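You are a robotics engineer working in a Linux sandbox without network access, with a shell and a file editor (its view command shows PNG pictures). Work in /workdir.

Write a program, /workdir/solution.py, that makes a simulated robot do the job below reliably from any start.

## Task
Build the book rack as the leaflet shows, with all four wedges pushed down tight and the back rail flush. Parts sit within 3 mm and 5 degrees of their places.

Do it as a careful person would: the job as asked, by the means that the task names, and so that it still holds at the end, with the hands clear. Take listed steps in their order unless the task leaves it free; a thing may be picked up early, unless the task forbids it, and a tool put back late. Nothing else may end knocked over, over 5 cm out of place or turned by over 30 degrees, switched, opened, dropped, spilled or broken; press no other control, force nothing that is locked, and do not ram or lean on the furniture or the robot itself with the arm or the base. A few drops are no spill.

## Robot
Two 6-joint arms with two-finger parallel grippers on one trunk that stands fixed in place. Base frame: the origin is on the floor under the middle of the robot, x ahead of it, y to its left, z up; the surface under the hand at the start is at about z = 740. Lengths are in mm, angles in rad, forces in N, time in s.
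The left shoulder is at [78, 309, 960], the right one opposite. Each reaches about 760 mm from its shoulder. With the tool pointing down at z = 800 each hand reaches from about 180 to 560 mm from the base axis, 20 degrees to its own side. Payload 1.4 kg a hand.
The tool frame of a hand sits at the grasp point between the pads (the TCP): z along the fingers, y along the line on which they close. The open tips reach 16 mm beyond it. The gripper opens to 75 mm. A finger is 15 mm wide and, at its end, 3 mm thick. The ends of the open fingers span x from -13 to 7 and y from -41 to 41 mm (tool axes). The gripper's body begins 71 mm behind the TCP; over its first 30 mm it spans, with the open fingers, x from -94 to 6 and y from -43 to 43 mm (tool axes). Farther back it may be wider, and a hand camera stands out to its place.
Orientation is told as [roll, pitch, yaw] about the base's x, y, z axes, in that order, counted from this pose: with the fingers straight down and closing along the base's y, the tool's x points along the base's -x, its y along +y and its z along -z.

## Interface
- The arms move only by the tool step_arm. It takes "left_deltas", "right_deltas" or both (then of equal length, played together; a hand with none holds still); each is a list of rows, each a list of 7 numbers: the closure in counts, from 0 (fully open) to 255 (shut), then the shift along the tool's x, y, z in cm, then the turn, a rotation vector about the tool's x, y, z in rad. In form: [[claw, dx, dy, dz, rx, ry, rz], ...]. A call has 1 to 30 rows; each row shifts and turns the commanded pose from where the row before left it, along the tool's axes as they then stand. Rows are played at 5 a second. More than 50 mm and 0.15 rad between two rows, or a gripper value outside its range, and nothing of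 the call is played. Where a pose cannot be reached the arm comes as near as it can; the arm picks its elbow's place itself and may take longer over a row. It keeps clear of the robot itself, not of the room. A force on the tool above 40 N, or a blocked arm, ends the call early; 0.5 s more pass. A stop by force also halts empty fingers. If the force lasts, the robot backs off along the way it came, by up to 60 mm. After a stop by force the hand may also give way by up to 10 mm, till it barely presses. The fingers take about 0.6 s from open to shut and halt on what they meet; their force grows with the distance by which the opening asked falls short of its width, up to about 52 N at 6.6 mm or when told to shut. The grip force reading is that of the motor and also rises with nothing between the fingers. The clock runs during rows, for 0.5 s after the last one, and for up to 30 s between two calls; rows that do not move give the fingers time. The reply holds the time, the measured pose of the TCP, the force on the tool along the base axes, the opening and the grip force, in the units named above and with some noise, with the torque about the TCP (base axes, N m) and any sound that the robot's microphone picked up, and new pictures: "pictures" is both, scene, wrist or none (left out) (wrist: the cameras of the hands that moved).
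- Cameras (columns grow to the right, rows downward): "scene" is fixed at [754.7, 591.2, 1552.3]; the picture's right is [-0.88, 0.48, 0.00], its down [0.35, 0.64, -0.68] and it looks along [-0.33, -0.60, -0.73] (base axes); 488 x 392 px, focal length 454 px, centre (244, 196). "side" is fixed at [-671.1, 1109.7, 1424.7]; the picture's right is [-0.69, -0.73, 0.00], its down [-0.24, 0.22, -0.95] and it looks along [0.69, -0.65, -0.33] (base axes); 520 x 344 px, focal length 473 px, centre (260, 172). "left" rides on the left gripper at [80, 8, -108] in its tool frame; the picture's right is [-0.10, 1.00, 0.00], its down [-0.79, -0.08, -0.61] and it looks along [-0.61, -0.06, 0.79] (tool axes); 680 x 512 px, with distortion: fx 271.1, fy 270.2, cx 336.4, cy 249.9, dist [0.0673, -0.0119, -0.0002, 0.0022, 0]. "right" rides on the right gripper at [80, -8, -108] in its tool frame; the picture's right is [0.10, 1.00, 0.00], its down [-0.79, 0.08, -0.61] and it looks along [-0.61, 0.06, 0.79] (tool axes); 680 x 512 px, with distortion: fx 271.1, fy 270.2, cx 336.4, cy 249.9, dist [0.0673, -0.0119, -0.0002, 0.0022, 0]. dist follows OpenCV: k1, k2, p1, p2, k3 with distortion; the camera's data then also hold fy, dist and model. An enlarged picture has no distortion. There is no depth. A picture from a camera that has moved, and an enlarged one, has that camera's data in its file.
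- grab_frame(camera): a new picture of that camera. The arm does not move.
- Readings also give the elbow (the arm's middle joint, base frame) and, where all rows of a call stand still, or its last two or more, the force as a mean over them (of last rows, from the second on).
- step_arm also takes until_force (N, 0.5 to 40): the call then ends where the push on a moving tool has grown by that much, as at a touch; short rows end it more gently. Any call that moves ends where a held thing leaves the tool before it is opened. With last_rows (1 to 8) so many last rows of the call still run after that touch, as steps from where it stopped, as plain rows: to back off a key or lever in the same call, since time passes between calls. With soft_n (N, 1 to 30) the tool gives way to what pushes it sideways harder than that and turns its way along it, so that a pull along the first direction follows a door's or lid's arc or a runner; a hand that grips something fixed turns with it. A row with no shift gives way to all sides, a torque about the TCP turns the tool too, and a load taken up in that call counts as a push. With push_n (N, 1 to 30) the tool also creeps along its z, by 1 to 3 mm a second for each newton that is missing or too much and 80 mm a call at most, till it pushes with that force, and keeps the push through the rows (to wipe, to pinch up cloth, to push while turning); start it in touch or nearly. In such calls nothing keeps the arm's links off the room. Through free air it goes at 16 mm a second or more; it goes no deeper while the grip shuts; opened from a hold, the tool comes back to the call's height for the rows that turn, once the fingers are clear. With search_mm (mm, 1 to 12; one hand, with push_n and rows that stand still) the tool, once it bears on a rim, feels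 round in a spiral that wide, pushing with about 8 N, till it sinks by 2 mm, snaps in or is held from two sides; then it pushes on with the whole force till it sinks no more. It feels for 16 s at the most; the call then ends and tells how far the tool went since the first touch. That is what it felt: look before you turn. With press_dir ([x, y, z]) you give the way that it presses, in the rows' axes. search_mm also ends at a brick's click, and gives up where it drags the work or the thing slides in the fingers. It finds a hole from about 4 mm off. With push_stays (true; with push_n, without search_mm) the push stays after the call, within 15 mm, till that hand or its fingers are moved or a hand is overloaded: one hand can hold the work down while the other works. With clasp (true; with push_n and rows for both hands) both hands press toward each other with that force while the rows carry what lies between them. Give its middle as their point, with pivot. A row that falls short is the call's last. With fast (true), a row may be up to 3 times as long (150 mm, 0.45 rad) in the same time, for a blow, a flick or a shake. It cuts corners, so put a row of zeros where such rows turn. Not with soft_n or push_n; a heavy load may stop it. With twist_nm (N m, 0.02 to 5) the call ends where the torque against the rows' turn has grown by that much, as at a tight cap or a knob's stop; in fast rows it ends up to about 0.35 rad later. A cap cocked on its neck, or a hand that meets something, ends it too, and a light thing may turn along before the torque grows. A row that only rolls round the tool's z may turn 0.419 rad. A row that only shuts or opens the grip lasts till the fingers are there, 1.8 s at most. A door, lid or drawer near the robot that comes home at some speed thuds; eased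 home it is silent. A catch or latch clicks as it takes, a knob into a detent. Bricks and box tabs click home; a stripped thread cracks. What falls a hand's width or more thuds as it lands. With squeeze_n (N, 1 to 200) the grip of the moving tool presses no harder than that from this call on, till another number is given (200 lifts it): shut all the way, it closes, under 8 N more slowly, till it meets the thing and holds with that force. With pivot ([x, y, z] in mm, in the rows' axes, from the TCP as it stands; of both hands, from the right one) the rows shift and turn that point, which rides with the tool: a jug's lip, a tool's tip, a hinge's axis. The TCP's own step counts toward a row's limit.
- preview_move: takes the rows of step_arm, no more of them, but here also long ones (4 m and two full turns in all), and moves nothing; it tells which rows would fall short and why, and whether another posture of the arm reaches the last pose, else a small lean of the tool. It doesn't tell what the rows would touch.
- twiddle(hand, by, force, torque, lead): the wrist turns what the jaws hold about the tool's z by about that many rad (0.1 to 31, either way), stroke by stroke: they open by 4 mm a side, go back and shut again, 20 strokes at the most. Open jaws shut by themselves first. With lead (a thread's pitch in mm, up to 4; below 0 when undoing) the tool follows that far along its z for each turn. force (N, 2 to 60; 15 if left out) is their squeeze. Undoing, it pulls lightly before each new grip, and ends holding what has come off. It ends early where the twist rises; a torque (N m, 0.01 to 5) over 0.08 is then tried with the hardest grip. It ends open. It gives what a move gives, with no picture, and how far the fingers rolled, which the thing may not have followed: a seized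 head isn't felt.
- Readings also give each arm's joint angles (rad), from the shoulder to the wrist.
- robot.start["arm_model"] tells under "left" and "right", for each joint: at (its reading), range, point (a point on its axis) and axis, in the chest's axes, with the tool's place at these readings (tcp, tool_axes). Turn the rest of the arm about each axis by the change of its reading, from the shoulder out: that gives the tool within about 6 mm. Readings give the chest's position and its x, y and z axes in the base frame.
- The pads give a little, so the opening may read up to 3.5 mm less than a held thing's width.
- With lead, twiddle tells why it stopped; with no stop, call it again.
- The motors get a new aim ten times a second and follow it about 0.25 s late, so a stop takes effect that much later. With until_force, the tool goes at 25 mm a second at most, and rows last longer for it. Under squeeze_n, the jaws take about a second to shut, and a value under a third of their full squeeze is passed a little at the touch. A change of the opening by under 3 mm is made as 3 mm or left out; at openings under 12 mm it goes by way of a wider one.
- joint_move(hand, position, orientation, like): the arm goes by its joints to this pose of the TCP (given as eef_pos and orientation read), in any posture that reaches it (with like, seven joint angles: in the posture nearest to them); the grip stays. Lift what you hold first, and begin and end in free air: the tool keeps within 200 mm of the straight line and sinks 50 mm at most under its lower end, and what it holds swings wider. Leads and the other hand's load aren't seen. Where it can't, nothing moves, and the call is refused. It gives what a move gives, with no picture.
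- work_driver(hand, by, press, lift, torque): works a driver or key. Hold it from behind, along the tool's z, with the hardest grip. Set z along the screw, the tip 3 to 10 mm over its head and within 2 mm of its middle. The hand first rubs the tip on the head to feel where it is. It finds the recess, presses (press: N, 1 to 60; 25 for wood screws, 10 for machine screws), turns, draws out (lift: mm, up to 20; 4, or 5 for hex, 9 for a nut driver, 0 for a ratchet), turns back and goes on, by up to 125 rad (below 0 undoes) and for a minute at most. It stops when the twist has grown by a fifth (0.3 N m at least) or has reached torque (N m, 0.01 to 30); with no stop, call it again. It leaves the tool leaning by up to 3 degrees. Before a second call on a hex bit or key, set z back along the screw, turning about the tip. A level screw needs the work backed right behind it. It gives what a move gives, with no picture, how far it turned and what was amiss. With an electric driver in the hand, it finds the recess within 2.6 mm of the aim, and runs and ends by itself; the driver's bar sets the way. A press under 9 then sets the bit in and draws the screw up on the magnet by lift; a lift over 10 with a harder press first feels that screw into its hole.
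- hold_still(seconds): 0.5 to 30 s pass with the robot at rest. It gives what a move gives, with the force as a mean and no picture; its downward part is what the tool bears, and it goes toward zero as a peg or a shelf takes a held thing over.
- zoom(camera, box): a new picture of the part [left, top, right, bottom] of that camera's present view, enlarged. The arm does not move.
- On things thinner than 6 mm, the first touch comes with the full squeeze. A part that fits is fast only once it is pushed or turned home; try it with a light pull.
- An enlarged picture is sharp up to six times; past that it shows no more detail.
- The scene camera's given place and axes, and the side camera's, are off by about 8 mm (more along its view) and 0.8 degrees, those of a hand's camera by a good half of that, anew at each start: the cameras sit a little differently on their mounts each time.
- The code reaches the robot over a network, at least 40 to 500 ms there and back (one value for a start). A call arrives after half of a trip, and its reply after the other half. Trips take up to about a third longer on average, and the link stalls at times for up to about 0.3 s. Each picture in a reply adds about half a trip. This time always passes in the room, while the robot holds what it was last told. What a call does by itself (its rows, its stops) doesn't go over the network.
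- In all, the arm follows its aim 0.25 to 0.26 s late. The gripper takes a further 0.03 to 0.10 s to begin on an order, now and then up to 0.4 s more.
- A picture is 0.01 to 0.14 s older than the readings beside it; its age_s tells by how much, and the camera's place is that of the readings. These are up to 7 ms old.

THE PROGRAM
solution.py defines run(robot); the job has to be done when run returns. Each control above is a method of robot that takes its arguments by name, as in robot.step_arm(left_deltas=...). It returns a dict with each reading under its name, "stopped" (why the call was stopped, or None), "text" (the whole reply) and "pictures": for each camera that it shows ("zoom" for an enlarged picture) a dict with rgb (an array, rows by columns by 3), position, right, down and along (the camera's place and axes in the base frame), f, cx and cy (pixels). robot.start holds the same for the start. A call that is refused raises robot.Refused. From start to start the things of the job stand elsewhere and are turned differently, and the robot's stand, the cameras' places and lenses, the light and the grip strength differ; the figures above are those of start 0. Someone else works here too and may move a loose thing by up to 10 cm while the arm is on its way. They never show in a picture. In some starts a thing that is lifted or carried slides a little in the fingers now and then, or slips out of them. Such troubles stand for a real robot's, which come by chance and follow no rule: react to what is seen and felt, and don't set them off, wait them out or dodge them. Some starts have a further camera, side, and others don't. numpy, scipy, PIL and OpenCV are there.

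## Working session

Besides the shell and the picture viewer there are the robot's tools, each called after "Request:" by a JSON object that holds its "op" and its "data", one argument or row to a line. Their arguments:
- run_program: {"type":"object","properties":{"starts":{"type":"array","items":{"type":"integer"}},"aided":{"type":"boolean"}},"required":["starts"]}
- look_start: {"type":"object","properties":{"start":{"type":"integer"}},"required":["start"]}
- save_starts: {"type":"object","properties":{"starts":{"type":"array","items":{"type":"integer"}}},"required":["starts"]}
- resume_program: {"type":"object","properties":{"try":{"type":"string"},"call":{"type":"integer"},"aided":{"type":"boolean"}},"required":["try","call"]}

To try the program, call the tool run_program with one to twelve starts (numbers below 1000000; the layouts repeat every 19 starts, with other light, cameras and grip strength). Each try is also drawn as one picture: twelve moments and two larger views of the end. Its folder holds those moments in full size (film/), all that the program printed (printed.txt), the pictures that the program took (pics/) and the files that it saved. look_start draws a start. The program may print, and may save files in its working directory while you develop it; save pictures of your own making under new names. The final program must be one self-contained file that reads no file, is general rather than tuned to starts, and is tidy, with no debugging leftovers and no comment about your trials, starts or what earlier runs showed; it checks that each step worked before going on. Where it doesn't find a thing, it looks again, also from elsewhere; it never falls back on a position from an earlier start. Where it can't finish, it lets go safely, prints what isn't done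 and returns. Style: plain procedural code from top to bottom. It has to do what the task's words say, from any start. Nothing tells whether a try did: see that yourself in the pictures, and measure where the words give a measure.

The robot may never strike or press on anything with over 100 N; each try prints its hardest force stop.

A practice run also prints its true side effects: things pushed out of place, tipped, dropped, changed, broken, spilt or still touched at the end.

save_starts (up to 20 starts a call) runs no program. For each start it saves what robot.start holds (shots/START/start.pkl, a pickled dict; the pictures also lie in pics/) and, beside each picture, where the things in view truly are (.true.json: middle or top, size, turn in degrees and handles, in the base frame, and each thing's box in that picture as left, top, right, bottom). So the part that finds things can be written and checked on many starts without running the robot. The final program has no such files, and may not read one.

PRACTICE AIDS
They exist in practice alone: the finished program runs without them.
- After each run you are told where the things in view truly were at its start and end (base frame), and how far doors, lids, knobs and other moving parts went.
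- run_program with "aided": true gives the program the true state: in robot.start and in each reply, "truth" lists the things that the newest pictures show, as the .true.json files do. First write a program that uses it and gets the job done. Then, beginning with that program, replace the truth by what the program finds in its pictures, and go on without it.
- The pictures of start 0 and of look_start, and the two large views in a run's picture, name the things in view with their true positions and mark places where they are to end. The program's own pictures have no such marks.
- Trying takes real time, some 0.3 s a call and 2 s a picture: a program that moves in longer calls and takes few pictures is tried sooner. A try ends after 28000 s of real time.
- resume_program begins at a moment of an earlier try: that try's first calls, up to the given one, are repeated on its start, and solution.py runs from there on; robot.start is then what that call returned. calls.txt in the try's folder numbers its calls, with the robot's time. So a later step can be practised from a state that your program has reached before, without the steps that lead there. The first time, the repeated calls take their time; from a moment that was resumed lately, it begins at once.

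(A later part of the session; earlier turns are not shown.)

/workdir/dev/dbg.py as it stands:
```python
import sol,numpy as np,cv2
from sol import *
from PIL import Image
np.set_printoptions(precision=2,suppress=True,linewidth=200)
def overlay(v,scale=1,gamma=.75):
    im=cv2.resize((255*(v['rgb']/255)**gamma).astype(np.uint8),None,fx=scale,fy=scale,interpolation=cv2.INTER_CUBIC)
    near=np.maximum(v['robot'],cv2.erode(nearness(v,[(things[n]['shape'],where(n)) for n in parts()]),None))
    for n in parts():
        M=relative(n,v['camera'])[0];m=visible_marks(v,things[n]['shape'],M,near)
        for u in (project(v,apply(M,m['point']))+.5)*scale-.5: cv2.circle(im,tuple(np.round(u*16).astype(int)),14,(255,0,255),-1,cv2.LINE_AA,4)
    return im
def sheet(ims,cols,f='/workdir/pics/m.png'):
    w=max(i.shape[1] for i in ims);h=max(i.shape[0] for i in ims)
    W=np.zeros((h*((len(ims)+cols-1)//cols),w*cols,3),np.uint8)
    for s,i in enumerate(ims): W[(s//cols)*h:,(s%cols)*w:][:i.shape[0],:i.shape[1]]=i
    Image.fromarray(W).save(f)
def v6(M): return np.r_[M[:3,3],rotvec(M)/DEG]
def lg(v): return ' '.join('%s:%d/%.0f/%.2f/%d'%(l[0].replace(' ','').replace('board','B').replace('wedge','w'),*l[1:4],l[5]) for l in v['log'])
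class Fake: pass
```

```bash
cd /workdir; cat src/e_*.py src/f_*.py src/g_*.py
```

```text
# ---------------------------------------------------------------- moving

FRICTION = np.array([0.45, 1.4, 1.2, 1.2, 1.1, 0.8]) * DEG
STIFFNESS = np.array([80, 80, 80, 10, 10, 10]) * 1000.0
LIGHT_PULL = np.array([1.5, 1.5, 1.5, 6, 6, 4]) * DEG
WEIGHT = {"left board": 1.2, "right board": 1.2, "divider": 0.6, "rail": 0.6}
EMPTY = 3
UP = np.array([0, 0, 1.0])
TRUNK = np.array([110, 400, 1010])
# Room that the arms keep out of, counted from the stands: the leaflet behind, the other kit to the left, the wall to the right.
KEEP_OUT = np.array([(165, 450, -650, 50, 0, 40), (200, 450, -650, 50, 0, 280), (-220, 150, 215, 900, 0, 25),
                     (-220, 150, 420, 900, 0, 180), (-900, 500, -1200, -860, 0, 900)], float).reshape(-1, 3, 2)


def aimed(heading, lean):
    """The tool's axes when it leans so far from straight down, pointing toward this heading, its camera behind."""
    return turn(z=heading) @ turn(y=-lean) @ DOWN


def joints_for(hand, tool):
    """The joint readings at which the tool truly has this pose, kept within the joints' ranges."""
    q = inverse(hand, inv(where(hand + " base")) @ tool)[0] - joint_error(hand)
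    q[2] = max(q[2], 0.45)
    return np.clip(q, JOINT_RANGE[:, 0] + 0.035, JOINT_RANGE[:, 1] - 0.035)


def tool_at(hand, q):
    return where(hand + " base") @ forward(hand, q + joint_error(hand))[0]


def strain(hand, tool):
    """How near a pose is to the end of the arm's reach, to a joint's limit or to the trunk: 0 is easy, over 1 is too near."""
    q, room = inverse(hand, inv(where(hand + " base")) @ tool)
    q = q - joint_error(hand)
    free = np.minimum(q - JOINT_RANGE[:, 0], JOINT_RANGE[:, 1] - q).min()
    trunk = norm(np.maximum(np.abs((tool @ arms[hand]["mount"])[:3, 3]) - TRUNK, 0))
    return max(0, (0.35 - free) / 0.29, (60 - room) / 52, (q[2] - 2.5) / 0.3, (abs(q[0]) - 1.1) / 0.4,
               (abs(q[4] - np.pi / 2) - 0.9) / 0.4, (90 - trunk) / 50)


def part_boxes(leaving_out=()):
    return [(things[n]["shape"]["boxes"], where(n)) for n in parts() if n not in leaving_out]


def arm_boxes(hand):
    return [(solid["boxes"] * norm(M[:3, :3], axis=0)[:, None], M / np.r_[norm(M[:3, :3], axis=0), 1])
            for solid, M in robot_solids(hand) if len(solid["boxes"])]


def obstacles(hand, leaving_out=()):
    """The boxes of all that an arm must not touch, each with its pose."""
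    boxes = part_boxes([*leaving_out, arms[hand]["holds"]]) + arm_boxes(OTHER[hand])
    return boxes + ([(KEEP_OUT, where("stands"))] if "stands" in parts() else [])


def gap(dots, boxes):
    """The least distance from points in the room to boxes; below 0 inside one."""
    least = 200.0
    for b, M in boxes:
        out = np.abs(apply(inv(M), dots)[:, None] - b.mean(2)) - np.diff(b)[..., 0] / 2
        least = min(least, np.min(norm(np.maximum(out, 0), axis=2) + np.minimum(out.max(2), 0)))
    return least


def arm_dots(hand, q, opening):
    """Points all over an arm at these joint readings, and over what it holds."""
    tool, held = tool_at(hand, q), arms[hand]["holds"]
    solids = gripper_solids(tool, opening) + link_solids(hand, q)[1:]
    if held:
        solids.append((things[held]["shape"], tool @ things[held]["pose"]))
    return np.vstack([apply(M, solid["dots"]) for solid, M in solids])


def clearance(hand, q, opening, boxes):
    """How far an arm keeps from boxes; the table counts as 10 mm lower than it is."""
    dots = arm_dots(hand, q, opening)
    return min(gap(dots, boxes), dots[:, 2].min() - TABLE + 10)


def send(hand, commands):
    """Plays joint commands as rows."""
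    arm, rows, poses = arms[hand], [], []
    last = arm["command"]
    for q in commands:
        goal, start = forward(hand, np.clip(q, JOINT_RANGE[:, 0] + 0.005, JOINT_RANGE[:, 1] - 0.005))[0], last
        distance, angle = apart(start, goal)
        count = int(max(distance / 45, angle / 8)) + 1
        for i in range(count):
            step = inv(last) @ blend(start, goal, (i + 1) / count)
            move, twist = np.round(step[:3, 3] / 10, 2), np.round(rotvec(step), 3)
            last = last @ pose(cv2.Rodrigues(twist)[0], move * 10)
            rows.append([arm["claw"], *move.tolist(), *twist.tolist()])
            poses.append(last)
    for i in range(0, len(rows), 30):
        reply = note(session["robot"].step_arm(**{hand + "_deltas": rows[i:i + 30]}))
        arm["command"] = poses[i:i + 30][-1]
        short = [text for key, text in reply.items() if key.startswith(hand + " hand out of reach")]
        if short and not reply["stopped"]:
            session["dev"]("SHORT", short)  # DEV
            note(session["robot"].joint_move(hand=hand, position=reply[hand + "_eef_pos"], orientation=reply[hand + "_orientation"]))
        if short or reply["stopped"]:
            arm.update(command=reading(reply, hand), aim=arm["q"], way=np.zeros(6), push=np.zeros(6))
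            raise Trouble("the %s hand was stopped: %s" % (hand, reply["stopped"] or short[0]))
        if arm["holds"] and arm["opening"] < EMPTY:
            raise Trouble("the %s has slipped out of the %s hand" % (arm["holds"], hand))


def give(hand, q, force, point):
    """By how much the soft joints must be commanded past these angles to push with this force at this point of the tool."""
    tool, twists, _ = forward(hand, q + joint_error(hand))
    return np.r_[force, np.cross(apply(tool, point), force)] @ twists / STIFFNESS


def led(hand, path):
    """The commands that take the arm along these joint readings. Each joint is led by as much as friction holds it back."""
    arm, commands = arms[hand], []
    for q in path:
        arm["way"], arm["aim"] = np.clip(arm["way"] + (q - arm["aim"]) / 0.001, -1, 1), q
        lead = arm["lead"].mean(0) + arm["way"] * np.diff(arm["lead"], axis=0)[0] / 2
        commands.append(q + lead + give(hand, q, UP * WEIGHT.get(arm["holds"], 0), (0, 0, 15)))
    return commands


def rest(hand):
    """The commands that let the arm come to rest and then take the lead off."""
    arm = arms[hand]
    commands = led(hand, [arm["aim"]])
    arm["way"] = np.zeros(6)
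    return commands + led(hand, [arm["aim"]])


def line(hand, stops, speed):
    """Joint readings along straight lines from the present aim through these tool poses, at so many mm a row."""
    path, start = [], tool_at(hand, arms[hand]["aim"])
    for stop in stops:
        distance, angle = apart(start, stop)
        count = int(max(distance, 4 * angle) / speed) + 1
        path += [joints_for(hand, blend(start, stop, (i + 1) / count)) for i in range(count)]
        start = stop
    return path


def glide(hand, *stops, speed=6):
    """Moves along straight lines."""
    send(hand, led(hand, line(hand, stops, speed)) + rest(hand))


def tow(hand, *stops, speed=6):
    """Moves along straight lines against friction: where the arm falls short it aims farther, up to a light pull."""
    path, extra = line(hand, stops, speed), np.zeros(6)
    send(hand, led(hand, path))
    for _ in range(4):
        distance, angle = apart(where(hand), stops[-1])
        if distance < 3 and angle < 1:
            break
        short = path[-1] - arms[hand]["q"]
        extra = np.clip(extra + short + np.clip(short / 0.003, -1, 1) * FRICTION * 0.1, -LIGHT_PULL, LIGHT_PULL)
        send(hand, [led(hand, path[-1:])[0] + extra] * 2)


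def route(hand, goal, level):
    """Joint readings that lead up to a level, across and down to the goal."""
    start = tool_at(hand, arms[hand]["aim"])
    over = [joints_for(hand, shift(z=max(0, level - M[2, 3])) @ M) for M in (start, goal)]
    stops, path = [arms[hand]["aim"], *over, joints_for(hand, goal)], [arms[hand]["aim"]]
    for a, b in zip(stops, stops[1:]):
        if norm(b - a) > 1e-4:
            count = int(max(np.abs(b - a).max() / 0.075, apart(tool_at(hand, a), tool_at(hand, b))[0] / 22)) + 2
            path += [a + (b - a) * (1 - np.cos(np.pi * (i + 1) / count)) / 2 for i in range(count)]
    return path


def travel(hand, goal):
    """Goes to a tool pose by the lowest way that keeps clear of everything, leaving a load room to sink in the fingers."""
    boxes, margin = obstacles(hand), 34 if arms[hand]["holds"] else 22
    lowest, options = min(goal[2, 3], where(hand)[2, 3]), []
    for lift in (0, 25, 50, 80, 110, 145, 180, 230):
        path = route(hand, goal, lowest + lift)
        tools = [tool_at(hand, q) for q in path]
        gaps = np.array([clearance(hand, q, arms[hand]["opening"], boxes) for q in path])
        ends = [gaps[k] - 2 + 0.15 * np.array([apart(M, tools[k])[0] for M in tools]) for k in (0, -1)]
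        options.append((np.max(np.minimum(margin, np.minimum(*ends)) - gaps), lift, path))
        if options[-1][0] <= 0:
            break
    short, _, path = min(options, key=lambda option: option[0])
    if short > margin - 6 or gaps[-1] < 0:
        raise Trouble("the %s hand has no clear way" % hand)
    send(hand, led(hand, path[1:]) + rest(hand))
    if np.abs(arms[hand]["q"] - path[-1]).max() > 4 * DEG:
        raise Trouble("the %s hand has met something" % hand)


def run_up(hand, goal, direction):
    """Joint readings that back off a little and come to a pose with every joint turning as it will for a move this way."""
    q = joints_for(hand, goal)
    way = np.where(joints_for(hand, shift(*direction) @ goal) >= q, 1, -1)
    return [q - way * FRICTION * share for share in (0.4, 0.8, 0.8, 0.79, 0.55, 0.3, 0.1, 0)]


def settle(hand, goal, direction=-UP, within=0.8):
    """Brings the tool to a pose in free air as exactly as it will go, learning the joints' friction."""
    arm = arms[hand]
    for _ in range(3):
        commands = led(hand, run_up(hand, goal, direction))
        side = (arm["way"] > 0).astype(int), np.arange(6)
        send(hand, commands + commands[-1:] + rest(hand))
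        distance, angle = apart(where(hand), goal)
        if distance > 12:
            raise Trouble("the %s hand has met something" % hand)
        arm["lead"][side] += 0.7 * (arm["aim"] - arm["q"])
        arm["lead"] = np.clip(arm["lead"], np.outer([-1.6, 0.4], FRICTION), np.outer([-0.4, 1.6], FRICTION))
        session["dev"]("settle", hand, (arm["aim"] - arm["q"]) / DEG, apart(where(hand), goal))  # DEV
        if distance < within and angle < within / 2:
            break


def relax(hand):
    """Takes the push off: the arm is to stay where it is."""
    arm = arms[hand]
    arm["way"] = np.zeros(6)
    if norm(arm["push"]) > 4 * DEG:
        shove(hand, [], 0 * UP)
        doubt(hand + " slack", 4 * SLACK)
    arm.update(aim=arm["q"], push=np.zeros(6))
    send(hand, led(hand, [arm["q"]]))


def set_claw(hand, opening):
    arms[hand]["claw"] = int(np.clip(round(255 * (1 - opening / 75)), 0, 255))
    note(session["robot"].step_arm(**{hand + "_deltas": [[arms[hand]["claw"], 0, 0, 0, 0, 0, 0]] * 3}))


def park(hand):
    travel(hand, shift(100, 580, 1000) @ aimed(50, 8) if hand == "left" else shift(250, -295, 1000) @ aimed(0, 8))


def camera_toward(hand, target, heading, tilt, distance):
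    """The tool pose from which the hand's camera sees a point past the fingers, looking so far from straight down."""
    axes = aimed(heading, tilt - 18)
    return shift(*target) @ axes @ shift(*-(arms[hand]["mount"][:3, 3] + distance * np.array([-np.sin(18 * DEG), 0, np.cos(18 * DEG)])))


def shove(hand, stops, force, point=(0, 0, 0), speed=3):
    """Moves along straight lines, or stays, while the push at a point of the tool changes evenly to this force."""
    arm = arms[hand]
    path = line(hand, stops, speed) if stops else [arm["aim"]] * 8
    pushes = np.linspace(arm["push"], give(hand, path[-1], force, point), len(path) + 1)[1:]
    arm["push"] = pushes[-1]
    send(hand, led(hand, path) + pushes)


# ---------------------------------------------------------------- getting to know the table

WORKSPACE = ((230, 740), (-520, 620))
UPRIGHT = [np.eye(4)]
IN_PLACE = spread(0.6, 0.6, 0.5, 2, 0.7, 0.5)


def view_from(hand, target, swing, tilt, distance):
    """Takes a hand's camera to a view of a point, swung so far from the way that the arm points. Tells whether it could."""
    heading = np.arctan2(target[1] - 300 * SIDE[hand], target[0] - 60) / DEG + swing
    goal = camera_toward(hand, target, heading, tilt, distance)
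    if strain(hand, goal) > 1 or clearance(hand, joints_for(hand, goal), 75, obstacles(hand)) < 40:
        return False
    travel(hand, goal)
    return True


def watch(hand, target, heading, room):
    """Takes a free hand's camera to where it sees a point from about this heading, leaving the other arm so much room."""
    options, best = [], (np.inf, None)
    for swing, tilt, distance in product((0, 15, -15, 30, -30, 45, -45), (62, 52, 42), (260, 310, 360, 420)):
        goal = camera_toward(hand, target, heading + swing, tilt, distance)
        if strain(hand, goal) < 1:
            options.append((strain(hand, goal) + abs(swing) / 60 + (62 - tilt) / 50 + distance / 250, goal))
    boxes, blinds = obstacles(hand), obstacles(hand, [arms[OTHER[hand]]["holds"]])
    for cost, goal in sorted(options, key=lambda option: option[0]):
        if cost > best[0]:
            break
        q, sight = joints_for(hand, goal), np.linspace(target, (goal @ arms[hand]["mount"])[:3, 3], 30)[3:]
        spare = gap(arm_dots(hand, q, 75), arm_boxes(OTHER[hand]))
        cost += max(0, room - spare) / 20 + 2 * (gap(sight, blinds) < 0)
        if cost < best[0] and spare > 80 and clearance(hand, q, 75, boxes) > 40:
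            best = cost, goal
    if best[1] is None:
        raise Trouble("the %s hand finds no place to watch from" % hand)
    set_claw(hand, 75)
    travel(hand, best[1])


def views_of(region):
    """Views of a region of the table, one after the other: the fixed camera's, then the hands' from several sides."""
    corners = np.array([(x, y, z) for x in region[0] for y in region[1] for z in (TABLE, TABLE + 100)])
    yield photograph("scene", corners)
    x, y = np.mean(region, 1)
    for hand in sorted(HANDS, key=lambda hand: -SIDE[hand] * y):
        own = (x, y + SIDE[hand] * max(0, np.ptp(region[1]) / 2 - 400), TABLE)
        for swing, tilt in ((0, 40), (-35, 45), (35, 45), (0, 55)):
            if view_from(hand, own, swing * SIDE[hand], tilt, 430):
                yield photograph(hand)
        park(hand)
        yield photograph("scene", corners)


def seek(name, solid, rests, region):
    if name in things:
        things[name]["shape"] = None
    for view in views_of(region):
        match_all(view)
        if find(view, name, solid, rests, region):
            return
    raise Trouble("the %s was not found" % name)


def survey():
    """Finds the kit, and sets the arms and cameras right by looking at it from several sides."""
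    start = session["robot"].start
    for hand in HANDS:
        if not match_fingers(hand, start["pictures"][hand]):
            raise Trouble("the %s camera does not show its fingers" % hand)
    for hand in HANDS:
        park(hand)
    seek("shelf", SHELF, turned(UPRIGHT, 90), WORKSPACE)
    seek("stands", FULL_STANDS, turned(UPRIGHT, 30, 1), WORKSPACE)
    things["stands"].update(shape=STANDS, play=np.zeros((6, 6)))
    for name, (solid, place) in KIT.items():
        believe(name, spread(0.6, 0.4, 0.4, 0.6, 0.3, 0.5), parent="stands", pose=place, shape=solid, play=IN_PLACE)
    x, y = where("stands")[:2, 3]
    seek("rail", RAIL, turned(UPRIGHT, 90, 2), ((x - 245, x + 130), (y - 720, y - 40)))
    for hand in HANDS:
        s = SIDE[hand]
        shelf, stand = where("shelf")[:3, 3], apply(where("stands"), (-60, -300 + 240 * s, 0))
        for target, swing, tilt, distance in ((shelf, 0, 42, 430), (stand, -15 * s, 45, 330), (shelf, -35 * s, 48, 340)):
            if view_from(hand, target, swing, tilt, distance):
                look(hand)
        park(hand)


# ---------------------------------------------------------------- taking and letting go

IN_HAND = spread(2.5, 0.2, 2.5, 0.7, 3, 0.7)


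def reverse(name):
    """Counts a part that looks the same from both ends as turned round."""
    at, A = things[name]["at"], adjoint(turn(z=180))
    things[name]["pose"] = things[name]["pose"] @ turn(z=180)
    session["cov"][at, :] = A @ session["cov"][at, :]
    session["cov"][:, at] = session["cov"][:, at] @ A.T
    things[name]["play"] = about(turn(z=180), things[name]["play"])


def recheck(name, hand):
    if not shows(hand, name):
        raise Trouble("the %s is not where it was" % name)


def ranked_grips(name, grips, opening, hands, later=()):
    """The hands and grips that reach a part, both where it is and at its later poses, the easiest first."""
    options, ranked = [], []
    for hand, yaw, (grip, cost) in product(hands, (0, 180) if name in WEDGES + ["rail"] else (0,), grips):
        worst = max(strain(hand, M @ grip) for M in (where(name) @ turn(z=yaw), *later))
        if worst < 1:
            options.append((worst + cost, hand, grip, yaw))
    boxes = {hand: obstacles(hand, [name]) for hand in hands}
    for cost, hand, grip, yaw in sorted(options, key=lambda option: option[0])[:40]:
        here = where(name) @ turn(z=yaw)
        rooms = [clearance(hand, joints_for(hand, M @ grip), opening, boxes[hand]) for M in (here, shift(z=30) @ here, *later)]
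        if min(rooms[:2]) > 3:
            ranked.append((cost + max(0, 20 - min(rooms)) / 14, hand, grip, yaw))
    return sorted(ranked, key=lambda option: option[0])


def take(name, grips, width, hands=HANDS, later=()):
    """Grips a part where it stands, looking at it from close by first. Gives the hand."""
    if things[name]["parent"] in hands:
        return things[name]["parent"]
    ranked = ranked_grips(name, grips, width + 24, [hand for hand in hands if not arms[hand]["holds"]], later)
    if not ranked:
        raise Trouble("no hand can reach the " + name)
    _, hand, grip, yaw = ranked[0]
    session["dev"]("grip", name, ranked[0][0], hand, yaw)  # DEV
    if yaw:
        reverse(name)
    set_claw(hand, width + 24)
    travel(hand, shift(z=62) @ where(name) @ grip)
    recheck(name, hand)
    settle(hand, shift(z=24) @ where(name) @ grip, within=1.5)
    recheck(name, hand)
    glide(hand, shift(z=14) @ where(name) @ grip, where(name) @ grip, speed=4)
    session["dev"]("grasp error", v6(inv(where(name) @ grip) @ where(hand)))  # DEV
    set_claw(hand, 0)
    session["dev"]("closed", arms[hand]["opening"], v6(inv(where(name) @ grip) @ where(hand)))  # DEV
    if not width - 5 < arms[hand]["opening"] < width + 2:
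        raise Trouble("the %s hand missed the %s" % (hand, name))
    relax(hand)
    seize(hand, name, grip)
    return hand


def seize(hand, name, grip):
    """Notes a part as held. The pads have turned it square to them and drawn it to their middle."""
    off = twist_of(inv(grip) @ inv(where(name)) @ where(hand))
    grip = grip @ expo(off * (1, 0, 1, 0, 1, 0))
    things[name]["before"] = {key: things[name][key] for key in ("parent", "pose", "play")}
    believe(name, about(grip, spread(1, 0.3, 1, 0.7, 1.2, 0.7)), parent=hand, pose=inv(grip), play=about(grip, IN_HAND))
    arms[hand]["holds"] = name


def grip_for(hand, M):
    """The tool pose that puts the held part at this pose."""
    return M @ inv(things[arms[hand]["holds"]]["pose"])


def release(hand, parent, place, cov, play):
    """Opens the hand. The part is then taken to be at this place on its parent."""
    name = arms[hand]["holds"]
    relax(hand)
    set_claw(hand, arms[hand]["opening"] + 18)
    arms[hand]["holds"] = None
    believe(name, cov, parent=parent, pose=place, play=play)


def lift(hand, height=40):
    glide(hand, shift(z=height) @ where(hand))


def leave_on_table(hand):
    M = where(arms[hand]["holds"])
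    release(hand, None, shift(M[0, 3], M[1, 3], TABLE) @ turn(z=yaw_of(M)), spread(3, 3, 0.2, 0.1, 0.1, 2), ON_TABLE)
```

```bash
cd /workdir; cat src/h_*.py src/i_*.py
```

```text
# ---------------------------------------------------------------- the steps of the leaflet

def rail_grips(places, rolls=(0,)):
    return [(shift(0, y, 21) @ turn(y=roll) @ aimed(heading, lean), abs(y) / 300 + abs(roll) / 20 + abs(lean - 25) / 100)
            for y in places for heading in (90,) for lean in (10, 25, 40) for roll in rolls]


def clear_rail():
    """Stands the rail to the right of the stands, out of the way."""
    spots = [where("stands") @ shift(-100, -735, 0) @ turn(z=yaw) for yaw in (90, -90)]
    grips = rail_grips((0, 40, -40, 80, -80), (0, 12, -12, 24, -24))
    if min(apart(spot, where("rail"))[0] for spot in spots) < 40 and not arms["right"]["holds"]:
        return
    hand = take("rail", grips, 12, ["right"])
    lift(hand)
    look(hand)
    spot = min(spots, key=lambda M: strain(hand, grip_for(hand, M)))
    travel(hand, grip_for(hand, shift(z=36) @ spot))
    look(hand)
    settle(hand, grip_for(hand, shift(z=14) @ spot), within=2)
    glide(hand, grip_for(hand, shift(z=-3) @ spot), speed=3)
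    leave_on_table(hand)
    lift(hand)
    recheck("rail", hand)
    park(hand)


def shelf_way(goal, hand=None):
    """Poses along which the shelf slides to the goal. It and the hand that holds it keep as clear of the stands as can be."""
    start, boxes, ways = where("shelf"), part_boxes(["shelf"]), []
    for swing, back, along in product((0.5, 1, 0.15), (0.5, 0.25, 0, 0.8), (0.5, 0.75, 1, 0.1)):
        bend = pose(blend(start, goal, swing)[:3, :3], start[:3, 3] + (goal - start)[:3, 3] * (back, along, 0))
        way = [blend(a, b, share) for a, b in ((start, bend), (bend, goal)) for share in np.arange(1, 7) / 6]
        dots = [arm_dots(hand, joints_for(hand, grip_for(hand, M)), 28) if hand else apply(M, SHELF["dots"]) for M in way]
        gaps = np.array([gap(points, boxes) for points in dots])
        reach = max(1, *[strain(hand, grip_for(hand, M)) for M in way]) if hand else 1
        ways.append((np.sum(np.maximum(0, 20 - gaps) ** 2) + 1000 * (reach - 1), way))
        if ways[-1][0] == 0:
            break
    return min(ways, key=lambda option: option[0])[1]


def place_shelf():
    """Step 1: slides the shelf by a tenon to where both hands can work on it."""
    grips = [(shift(x, 140 * end, 41) @ turn(y=roll) @ aimed(heading * end, lean), abs(roll) / 12 + abs(lean - 25) / 100 + (heading > 0) / 4)
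             for x in (-32, 32) for end in (1, -1) for heading in (-90, 90) for lean in (10, 25, 40) for roll in (0, 12, -12, 24, -24)]
    goal = where("stands") @ shift(-166, -376, 0)
    for _ in range(5):
        if apart(goal, where("shelf"))[1] > 90:
            reverse("shelf")
        distance, angle = apart(goal, where("shelf"))
        session["dev"]("shelf off", distance, angle)  # DEV
        room = min(gap(apply(where("shelf") @ shift(y=y), BOARD["dots"]), [(STANDS["boxes"], where("stands"))]) for y in (-176, 176))
        if distance < 12 and angle < 3 and room > 9:
            return
        hand = take("shelf", grips, 28, later=shelf_way(goal)[1::2])
        tow(hand, *[grip_for(hand, M) for M in shelf_way(goal, hand)], speed=10)
        session["dev"]("dragged", v6(inv(goal) @ where("shelf")))  # DEV
        leave_on_table(hand)
        lift(hand)
        recheck("shelf", hand)
        park(hand)
    raise Trouble("the shelf is not where it can be worked on")


def corners(*ranges):
    return list(product(*ranges))


def above(name, place):
    """How far the highest corner of a part stands above where it would be at this place on the shelf."""
    dots = things[name]["shape"]["dots"]
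    return np.max((apply(on_shelf(name), dots) - apply(place, dots))[:, 2])


def on_shelf(name):
    return inv(where("shelf")) @ where(name)


def held_to(hand, place):
    """The tool pose that puts the held part at this place on the shelf."""
    return grip_for(hand, where("shelf") @ place)


def inspect(points, touched=(), hands=HANDS):
    """Looks at some points of the rack with the hands' cameras. Parts that were touched may have moved."""
    for name in touched:
        doubt(name, things[name]["play"])
    fits = [look(hand, apply(where("shelf"), points), touched) for hand in hands]
    for name in ("shelf", *touched):
        seen = [fit[name] for fit in fits if fit[name] is not None]
        if seen and max(seen) < GOOD_FIT:
            raise Trouble("the %s is not where it was" % name)


def start_board(hand, joint):
    """Brings the held end board onto the ends of the tenons, with the other hand watching."""
    name, s, aside = hand + " board", SIDE[hand], 0.0
    lift(hand)
    travel(hand, held_to(hand, shift(0, s * 178, 36)))
    watch(OTHER[hand], apply(where("shelf"), (0, s * 145, 45)), s * 75, 100)
    inspect(joint, [name])
    for _ in range(6):
        settle(hand, held_to(hand, shift(aside, s * 169, 4)), within=1.3)
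        inspect(joint)
        session["dev"]("hover", v6(on_shelf(name)))  # DEV
        way = [held_to(hand, shift(aside + x, s * y, -2)) for x, y in ((0, 167), (0, 157), (2.5, 153), (-2.5, 149), (0, 144))]
        shove(hand, way, where("shelf")[:3, :3] @ (0, -s, -1.5), apply(things[name]["pose"], (0, 0, 20)), 2.5)
        relax(hand)
        inspect(joint, ["shelf"])
        session["dev"]("in", v6(on_shelf(name)))  # DEV
        if on_tenons(name):
            return
        aside = np.clip(aside - 0.6 * on_shelf(name)[0, 3], -3, 3)
        glide(hand, held_to(hand, shift(aside, s * 172, 8)))
    raise Trouble("the %s does not go onto the tenons" % name)


def on_tenons(name):
    x, y, z = on_shelf(name)[:3, 3]
    return abs(x) < 5 and abs(y) < 159 and z < 5


def fit_board(hand):
    """Step 2: slides an end board over the tenons, up to the shoulder."""
    name, s = hand + " board", SIDE[hand]
    grips = [(shift(-3, 0, 75) @ aimed(0, lean), abs(lean - 25) / 50) for lean in (10, 18, 25, 32, 40)]
    joint = corners((-75, 75), (s * 80, s * 175), (0, 125))
    if not any(on_tenons(side + " board") for side in HANDS):
        place_shelf()
    take(name, grips, 15, [hand], [where("shelf") @ shift(y=s * y) for y in (117, 175)])
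    if not on_tenons(name):
        start_board(hand, joint)
    for force in (2.5, 3, 3.5, 4):
        out, point = s * on_shelf(name)[1, 3], apply(things[name]["pose"], (0, 0, 15))
        shove(hand, [held_to(hand, shift(0, s * out, -2))], where("shelf")[:3, :3] @ (0, -1.5 * s, -2), point, 2)
        shove(hand, [held_to(hand, shift(0, s * 115, -1))], where("shelf")[:3, :3] @ (0, -s * force, -2), point, 2.5)
        relax(hand)
        things["shelf"]["pose"] = where("shelf") @ shift(y=s * min(0, s * on_shelf(name)[1, 3] - 117.5))
        inspect(joint, ["shelf"])
        session["dev"]("home", v6(on_shelf(name)))  # DEV
        if not 118.7 < s * on_shelf(name)[1, 3] < out - 4:
            break
    release(hand, "shelf", shift(y=on_shelf(name)[1, 3]), spread(0.7, 1, 0.2, 0.5, 0.2, 0.7), about(shift(z=39), spread(0.3, 0.4, 0.1, 1, 0.1, 0.4)))
    lift(hand)
    inspect(joint, ["shelf", name])
    session["dev"]("left", v6(on_shelf(name)))  # DEV
    if s * on_shelf(name)[1, 3] > 119.5:
        raise Trouble("the %s is not up to the shoulder" % name)
    park(OTHER[hand])
    park(hand)


WEDGE_GRIP = shift(0, 7.5, 63) @ aimed(-90, 40)


def wedge_place(x, end, out, height, lean=4):
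    """A wedge's pose on the shelf with its tip so far out from the middle and so high, leaning away from the board."""
    return shift(x, end * out, height) @ turn(z=90 - 90 * end) @ turn(x=-lean)


def ease_in(hand, mouth, corner, tilt, points, heading=None, back=2.5, hover=6, depth=12, force=2):
    """Works the held part into a tight opening: tilted, one corner first, over to the walls beside it, then straight down.

    mouth is the part's place on the shelf when that corner is level with the rim. With a heading, the other hand watches from there."""
    name, corner = arms[hand]["holds"], np.array(corner, float)
    toward, watchers = np.sign(corner) * (1, 1, 0), [hand] if heading is None else [hand, OTHER[hand]]

    def place(share, aside, height):
        return shift(z=height) @ mouth @ shift(*corner - aside * toward) @ turn(*share * np.array(tilt)) @ shift(*-corner)

    def tool(share, aside, height):
        return held_to(hand, place(share, aside, height))

    travel(hand, tool(1, back + 1.5, hover + 28))
    if heading is not None:
        watch(OTHER[hand], apply(where("shelf"), np.mean(points, 0)), heading, 120)
    inspect(points, [name], watchers)
    for again in range(5):
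        if again:
            relax(hand)
            glide(hand, shift(z=14) @ where(hand), tool(1, back, hover + 6))
            inspect(points, ["shelf"], watchers)
        for _ in range(3):
            settle(hand, tool(1, back, hover), within=1.3)
            inspect(points, (), watchers)
            session["dev"]("hover", v6(inv(place(1, back, hover)) @ on_shelf(name)))  # DEV
            if norm((where(hand) - tool(1, back, hover))[:2, 3]) < 1.8:
                break
        sideways, point = 2 * (where("shelf") @ mouth)[:3, :3] @ toward / norm(toward), apply(things[name]["pose"], corner)
        if hover > 10:
            shove(hand, [tool(1, back, 7)], -1.5 * UP, point, 2)
            inspect(points, (), watchers)
            session["dev"]("gate", v6(inv(place(1, back, 7)) @ on_shelf(name)), above(name, place(1, back, 7)))  # DEV
            if above(name, place(1, back, 7)) > 5:
                continue
        shove(hand, [tool(1, back, -2)], -force * UP, point, 1.5)
        shove(hand, [tool(1, 0, -3)], sideways - 2 * UP, point, 0.7)
        shove(hand, [tool(0, 0, -5)], sideways - 2 * UP, point)
        shove(hand, [tool(0, 0.3, -depth)], -(force + 1) * UP, point)
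        inspect(points, ["shelf"], watchers)
        session["dev"]("in", v6(inv(mouth) @ on_shelf(name)))  # DEV
        if above(name, mouth) < -5:
            return
    raise Trouble("the %s does not go in" % name)


def bear_down(hand, name, force, point):
    """Pushes a gripped part straight down at one of its points."""
    relax(hand)
    shove(hand, [], -force * UP, apply(relative(name, hand)[0], point))
    session["dev"]("bear", force, session["robot"].last[hand + "_ft_force"])  # DEV
    relax(hand)


def stand_wedge(hand, taker):
    """Stands the held wedge on its tip on the shelf, where the taker can get the right grip on it."""
    name, options = arms[hand]["holds"], []
    for x, y, yaw in corners((-35, 0, 35), (-60, -30, 30, 60), range(0, 360, 15)):
        M = where("shelf") @ shift(x, y, 39) @ turn(z=yaw)
        for other in (M @ WEDGE_GRIP, M @ turn(z=180) @ WEDGE_GRIP):
            options.append((max(strain(hand, grip_for(hand, M)), strain(taker, other)) + abs(x) / 200, M, other))
    boxes = part_boxes([name])
    for cost, M, other in sorted(options, key=lambda option: option[0])[:60]:
        room = [clearance(h, joints_for(h, shift(z=20 * (h == hand)) @ tool), 34, boxes) for h, tool in ((hand, grip_for(hand, M)), (taker, other))]
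        if cost < 1.1 and min(room) > 15:
            break
    else:
        raise Trouble("there is no place to hand the %s over" % name)
    spot = inv(where("shelf")) @ M
    session["dev"]("station", cost, v6(spot))  # DEV
    points = apply(spot, corners((-50, 50), (-50, 50), (0, 90)))
    travel(hand, held_to(hand, shift(z=36) @ spot))
    inspect(points, [name], [hand])
    settle(hand, held_to(hand, shift(z=8) @ spot), within=1.3)
    inspect(points, (), [hand])
    shove(hand, [held_to(hand, shift(z=-2) @ spot)], -1 * UP, speed=2)
    inspect(points, (), [hand])
    session["dev"]("stood", v6(inv(spot) @ on_shelf(name)))  # DEV
    here = on_shelf(name)
    release(hand, "shelf", shift(*here[:2, 3], 39) @ turn(z=yaw_of(here)), spread(1.5, 1.5, 0.1, 0.1, 0.1, 2), spread(1, 1, 0, 0, 0, 2))
    lift(hand)
    inspect(points, (), [hand])
    park(hand)


def fetch_wedge(name, hand):
    """Gets a wedge into a hand, gripped so that the fingers will clear the end board."""
    if things[name]["parent"] == OTHER[hand] or (things[name]["parent"] != hand and not ranked_grips(name, [(WEDGE_GRIP, 0)], 34, [hand])):
        carrier = take(name, [(shift(0, 3, 66) @ aimed(-90, lean), abs(lean - 25) / 100) for lean in (0, 12, 25, 40)], 10)
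        lift(carrier)
        stand_wedge(carrier, hand)
    take(name, [(WEDGE_GRIP, 0)], 10, [hand])
    lift(hand)


def fit_wedge(name, hand, x):
    """Step 3: puts a wedge through a tenon, lets it settle, grips it anew and pushes it down tight."""
    end = SIDE[hand]
    points = corners((-60, 60), (120 * end, 160 * end), (10, 115))
    fetch_wedge(name, hand)
    mouth = wedge_place(x, end, 129.5, 39, 5)
    side = min((1, -1), key=lambda side: strain(hand, held_to(hand, mouth @ turn(y=8 * side))))
    ease_in(hand, mouth, (5 * side, -4.5, 0), (-2, 8 * side, 0), points, depth=18)
    release(hand, "shelf", wedge_place(x, end, 129.5, 7), spread(0.3, 0.2, 3, 0.3, 0.7, 0.7), spread(0, 0.2, 2, 0.3, 0, 0))
    inspect(points, (), [hand])
    session["dev"]("dropped", v6(on_shelf(name)))  # DEV
    for force in (17, 21, 25):
        glide(hand, where(name) @ shift(y=1) @ WEDGE_GRIP, speed=3)
        set_claw(hand, 0)
        bear_down(hand, name, force, (0, 15, 30))
        set_claw(hand, 28)
        glide(hand, where(name) @ shift(0, 2, 25) @ WEDGE_GRIP)
        inspect(points, ["shelf", name, hand + " board"], [hand])
        session["dev"]("pressed", force, v6(on_shelf(name)))  # DEV
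        if on_shelf(name)[2, 3] < 6.2:
            lift(hand, 20)
            return park(hand)
    raise Trouble("the %s does not go down" % name)


def notch_of(hand):
    """How far out from the middle of the shelf the notch of an end board lies."""
    return SIDE[hand] * apply(on_shelf(hand + " board"), (49, 0, 113))[1]


def square_boards():
    """The wedges tip the end boards inward. Both hands draw their tops apart till they stand upright again."""
    points = {hand: corners((-70, 70), (80 * SIDE[hand], 155 * SIDE[hand]), (10, 125)) for hand in HANDS}
    upright = {hand: shift(10, 117.5 * SIDE[hand], 103) @ aimed(0, 15) for hand in HANDS}
    for most in (9, 12, 15):
        for hand in HANDS:
            set_claw(hand, 36)
            travel(hand, shift(z=55) @ where("shelf") @ upright[hand])
            inspect(points[hand], ["shelf", hand + " board"], [hand])
            settle(hand, shift(z=38) @ where("shelf") @ upright[hand], within=2)
            glide(hand, where("shelf") @ upright[hand], speed=4)
        session["dev"]("notches before", notch_of("left"), notch_of("right"))  # DEV
        for hand in HANDS:
            set_claw(hand, 0)
            relax(hand)
        for force, hand in product([*range(3, most, 3), *range(most, -1, -3)], HANDS):
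            shove(hand, [], where("shelf")[:3, :3] @ (0, SIDE[hand] * force, -3), (0, 0, 8))
        for hand in HANDS:
            relax(hand)
            set_claw(hand, 36)
        for hand in HANDS:
            lift(hand, 55)
            inspect(points[hand], ["shelf", hand + " board"], [hand])
        session["dev"]("notches after", notch_of("left"), notch_of("right"), [round(on_shelf(n)[2, 3], 1) for n in WEDGES])  # DEV
        if min(notch_of(hand) for hand in HANDS) > 116.6:
            break
    for hand in HANDS:
        park(hand)


def fit_divider():
    """Step 4: sets the divider's tab into the slot of the shelf."""
    hand, seat = "right", shift(z=28)
    points = corners((-70, 70), (-40, 40), (20, 125))
    take("divider", [(shift(0, 0, 55) @ aimed(0, lean), abs(lean - 20) / 50) for lean in (10, 20, 30, 40)], 12, [hand], [where("shelf") @ seat])
    lift(hand)
    ease_in(hand, shift(z=39), (-25, 6, 0), (-8, -7, 0), points, -60, depth=11)
    bear_down(hand, "divider", 8, (0, 0, 11))
    release(hand, "shelf", seat, spread(0.4, 0.3, 1, 0.5, 0.5, 0.6), spread(0.2, 0.2, 1, 0.5, 1, 0.3))
    lift(hand, 55)
    inspect(points, ["shelf", "divider", "left board", "right board"])
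    session["dev"]("divider", v6(on_shelf("divider")), v6(on_shelf("left board")), v6(on_shelf("right board")))  # DEV
    if above("divider", seat) > 2.5:
        raise Trouble("the divider is not down on the shelf")
    park(OTHER[hand])
    park(hand)


def fit_rail():
    """Step 5: lets the rail down over the boards, slides it back into their notches and pushes it flush."""
    hand, points = "right", corners((25, 70), (-145, 145), (80, 150))
    if things["rail"]["parent"] == "shelf":
        take("rail", rail_grips((-60,)), 12, [hand])
    if arms[hand]["holds"]:
        clear_rail()
    if min(notch_of(side) for side in HANDS) < 116.8:
        square_boards()
    seat = shift(49, (notch_of("left") - notch_of("right")) / 2, 92)
    take("rail", rail_grips((-60,)), 12, [hand], [where("shelf") @ seat])
    lift(hand)
    ease_in(hand, shift(z=13.5) @ seat, (6, 0, 14.5), (0, 10, 0), points, -45, back=7, hover=20, depth=14, force=3)
    bear_down(hand, "rail", 10, (0, -20, 14))
    release(hand, "shelf", seat, spread(0.6, 0.6, 1.5, 0.7, 2, 0.3), spread(0.2, 0.2, 1, 0.5, 1, 0.1))
    lift(hand)
    inspect(points, ["shelf", "rail", "left board", "right board"])
    session["dev"]("rail", v6(on_shelf("rail")), above("rail", seat))  # DEV
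    if above("rail", seat) > 2.5:
        raise Trouble("the rail is not flush")
    park(OTHER[hand])
    park(hand)


# ---------------------------------------------------------------- when something goes wrong

def locate(name, near):
    """Finds a part again: where it was last, or else on the table round a point. What sits on it has gone with it."""
    spot = apply(where(name), SHAPES[name]["dots"]).mean(0)
    for hand, swing in product(sorted(HANDS, key=lambda hand: -SIDE[hand] * spot[1]), (0, 30)):
        if name in parts() and not arms[hand]["holds"] and view_from(hand, spot, -swing * SIDE[hand], 42, 330):
            seen = shows(hand, name)
            park(hand)
            if seen:
                return
    riders = [n for n in SHAPES if things[n]["parent"] == name]
    solid = joined((SHAPES[name], np.eye(4)), *[(SHAPES[n], things[n]["pose"]) for n in riders if n not in WEDGES])
    rests = turned([turn(z=yaw_of(where(name)))], 90 if name == "shelf" else 180)
    for n in riders:
        things[n]["shape"] = None
    seek(name, solid, rests, near[:2, None] + (-140, 140))
    for n in (name, *riders):
        things[n]["shape"] = SHAPES[n]
    for hand in HANDS:
        park(hand)


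def back_off():
    """Takes both hands clear of the work. A hand keeps what it carries, but not what rests on the table."""
    for hand in HANDS:
        name = arms[hand]["holds"]
        if name and arms[hand]["opening"] < EMPTY:
            believe(name, things[name]["before"]["play"] + spread(1, 1, 1, 1, 1, 1), **things[name]["before"])
            arms[hand]["holds"] = None
        relax(hand)
        if arms[hand]["holds"] and where(name)[2, 3] < TABLE + 3:
            leave_on_table(hand)
        if not arms[hand]["holds"] and arms[hand]["opening"] < 30:
            set_claw(hand, 34)
        if where(hand)[2, 3] < TABLE + 180:
            lift(hand, 55)
    for hand in sorted(HANDS, key=lambda hand: -where(hand)[2, 3]):
        park(hand)


def recover(name):
    """Backs off and makes sure again where the shelf and a part are."""
    if name not in things:
        return back_off()
    near = {n: where(n)[:3, 3] for n in ("shelf", name)}
    back_off()
    for n in near:
        if things[n]["parent"] not in HANDS:
            locate(n, near[n])


def set_down(hand):
    """Puts what a hand holds on a free spot of the table, upright if the arm can."""
    name, boxes, options = arms[hand]["holds"], obstacles(hand), []
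    for x, y, yaw, level in product((350, 410, 470), range(0, 600, 60), range(0, 360, 45), (True, False)):
        tool = shift(x, y * SIDE[hand]) @ turn(z=yaw) @ (grip_for(hand, np.eye(4)) if level else aimed(0, 20))
        tool = shift(z=TABLE - apply(tool @ things[name]["pose"], SHAPES[name]["dots"])[:, 2].min()) @ tool
        if strain(hand, tool) < 1:
            options.append((min(20, clearance(hand, joints_for(hand, shift(z=15) @ tool), 40, boxes)) + 5 * level, -strain(hand, tool), tool))
    tool = max(options, key=lambda option: option[:2])[2]
    travel(hand, shift(z=20) @ tool)
    glide(hand, shift(z=-3) @ tool, speed=3)
    leave_on_table(hand)
    lift(hand)
    park(hand)


def let_go():
    back_off()
    for hand in HANDS:
        if arms[hand]["holds"]:
            set_down(hand)


# ---------------------------------------------------------------- the job

TRIES = 4
STEPS = [("find the kit", None, survey, ()),
         ("clear the rail away", "rail", clear_rail, ()),
         ("set the shelf in place", "shelf", place_shelf, ()),
         ("fit the left end board", "left board", fit_board, ("left",)),
         ("fit the right end board", "right board", fit_board, ("right",)),
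         ("fit the right back wedge", "wedge 4", fit_wedge, ("wedge 4", "right", 32)),
         ("fit the right front wedge", "wedge 3", fit_wedge, ("wedge 3", "right", -32)),
         ("fit the left back wedge", "wedge 2", fit_wedge, ("wedge 2", "left", 32)),
         ("fit the left front wedge", "wedge 1", fit_wedge, ("wedge 1", "left", -32)),
         ("fit the divider", "divider", fit_divider, ()),
         ("fit the back rail", "rail", fit_rail, ())]


def attempt(name, step, arguments):
    """Does a step, starting it afresh when something goes wrong. Tells whether it worked."""
    for again in range(TRIES):
        try:
            if again:
                recover(name)
            step(*arguments)
            return True
        except (Trouble, session["robot"].Refused) as trouble:
            print("Trouble:", trouble)
            session["dev"]("TROUBLE", trouble)  # DEV
            session["checkpoint"]("trouble")  # DEV
    return False


def run(robot):
    begin(robot)
    work(0)  # DEV
def work(first):  # DEV
    for number, (text, name, step, arguments) in enumerate(STEPS):
        if number < first: continue  # DEV
        if not attempt(name, step, arguments):
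            attempt(None, let_go, ())
            print("Not done:", ", ".join(text for text, *_ in STEPS[number:]))
            return
        session["checkpoint"](text)  # DEV
    print("The book rack is built.")
```

```bash
cd /workdir; cat dev/slides.py; for p in 028_ 032_ 033_; do python3 dev/slides.py $p; done; cat dev/hook.py
```

```text
import sys,glob,pickle
sys.path.insert(0,'/workdir/dev')
import numpy as np
np.set_printoptions(precision=0,suppress=True,linewidth=200)
import sol
from sol import *
for run in sorted(sum([glob.glob('runs/%s*'%a) for a in sys.argv[1:]],[])):
    first={};out={}
    for f in sorted(glob.glob(run+'/ov/*.pkl')):
        th=pickle.load(open(f,'rb'))[0][0]
        now={n:inv(t['pose']) for n,t in th.items() if t['parent'] in HANDS and n in SHAPES}
        first={n:first.get(n,(int(f[-8:-4]),now[n])) for n in now}
        for n in now:
            d,a=apart(now[n],first[n][1])
            if d>7 or a>6: out.setdefault((n,first[n][0]),[int(f[-8:-4]),0])[1]=str((now[n]-first[n][1])[:3,3])+' %.0fdeg'%a
    print(run[5:],out)
028_start100 {}
028_start102 {('right board', 126): [127, '[ 1.  0. 19.] 0deg']}
028_start104 {('right board', 179): [180, '[-2.  0. 21.] 2deg'], ('divider', 418): [422, '[3. 0. 6.] 2deg'], ('rail', 456): [457, '[-0.  2. 15.] 1deg']}
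028_start112 {}
028_start113 {('divider', 368): [369, '[ 1.  0. 23.] 1deg']}
028_start115 {('rail', 384): [422, '[-0. -6.  3.] 54deg']}
028_start116 {('rail', 432): [456, '[-0.  0. -3.] 10deg']}
028_start117 {('rail', 407): [423, '[-0. -1. -2.] 9deg']}
028_start120 {}
032_start121 {}
032_start122 {}
032_start123 {}
032_start124 {}
032_start125 {('rail', 457): [458, '[ 0.  3. 14.] 2deg']}
032_start126 {('divider', 358): [359, '[ 3. -0. 26.] 5deg']}
032_start127 {('right board', 119): [120, '[ 5.  1. 21.] 0deg']}
032_start128 {('rail', 453): [454, '[ 0. -1.  3.] 7deg']}
032_start129 {}
033_start130 {}
033_start131 {}
033_start132 {}
033_start133 {}
033_start134 {}
033_start135 {}
033_start136 {}
033_start137 {}
033_start138 {}
033_start139 {}
033_start140 {('divider', 379): [380, '[ 2.  0. 18.] 4deg']}
033_start141 {}
"""dev harness: logs, overlays, checkpoints"""
import sys,pickle,time,os,traceback,copy
import sol,dbg,numpy as np,cv2
from sol import *
from dbg import v6,lg
class Rec:
    def __init__(s,robot,n=0): s.robot=robot;s.start=robot.start;s.n=n;s.t=0;s.pics=0;s.last=robot.start;s.log=[]
    def __getattr__(s,k):
        f=getattr(s.robot,k)
        if k=='Refused' or not callable(f): return f
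        def g(**kw):
            r=f(**kw);s.n+=1;s.t=r.get('t',s.t);s.pics+=len(r.get('pictures',{}))
            if 't' in r:
                s.last=r;s.log.append((s.n,k,kw,{a:b for a,b in r.items() if a not in('pictures','text')},{h:dict(c=arms[h]['command'],aim=arms[h]['aim']) for h in arms}))
            if r.get('stopped'): dev('STOPPED',k,r['stopped'])
            for a,b in r.items():
                if 'sound' in a.lower() or 'hear' in a.lower() or 'micro' in a.lower(): dev('SOUND',a,b)
            if 'truth' in r: s.truth=r['truth']
            return r
        return g
R=None;T0=time.time()
def dev(*a):
    with open('dev.txt','a') as f: print('%d %.0f'%(R.n,R.t),*[round(x,2) if isinstance(x,float) else (np.array(x) if isinstance(x,tuple) else x) for x in a],file=f)
def state(): return copy.deepcopy((things,arms,{k:v for k,v in session.items() if k not in('robot','view','dev','checkpoint')}))
def restore(st):
    st=copy.deepcopy(st)
    things.clear();things.update(st[0]);arms.clear();arms.update(st[1]);session.update(st[2])
    for n,t in things.items():
        if t['shape'] is not None: t['shape']=SH(n)
def SH(n): return sol.KIT[n][0] if n in sol.KIT else {'shelf':sol.SHELF,'rail':sol.RAIL,'stands':sol.STANDS}[n]
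def slim():
    st=({n:dict(t,shape=None if t['shape'] is None else 1) for n,t in things.items()},arms,{k:v for k,v in session.items() if k not in('robot','view','dev','checkpoint')})
    return copy.deepcopy(st)
def checkpoint(tag=''):
    os.makedirs('ck',exist_ok=True);pickle.dump(slim(),open('ck/%04d.pkl'%R.n,'wb'));dev('CHECKPOINT',tag,'real %.0f'%(time.time()-T0))
def install(robot,ck=None):
    global R
    R=Rec(robot,int(os.path.basename(ck)[:4]) if ck else 0);session['dev']=dev;session['checkpoint']=checkpoint;os.makedirs('ov',exist_ok=True)
    ph,ma,fi=sol.photograph,sol.match_all,sol.find
    def save(v):
        cv2.imwrite('ov/%04d.jpg'%R.n,dbg.overlay(v)[...,::-1],[1,88]);dev('see',v['camera'],lg(v));v['log']=[]
    def keep(v): pickle.dump((slim(),v['camera'],v['K'],cv2.imencode('.png',v['rgb'])[1]),open('ov/%04d.pkl'%R.n,'wb'))
    def match_all(v,*a,**k): keep(v);r=ma(v,*a,**k);save(v);return r
    def find(v,*a,**k): keep(v);r=fi(v,*a,**k);save(v);return r
    sol.match_all,sol.find=match_all,find
    if ck:
        restore(pickle.load(open(ck,'rb')));session['robot']=R
    return R
def finish():
    pickle.dump(R.log,open('log.pkl','wb'));print('calls',R.n,'pics',R.pics,'t',R.t,'real %.0f'%(time.time()-T0))
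```

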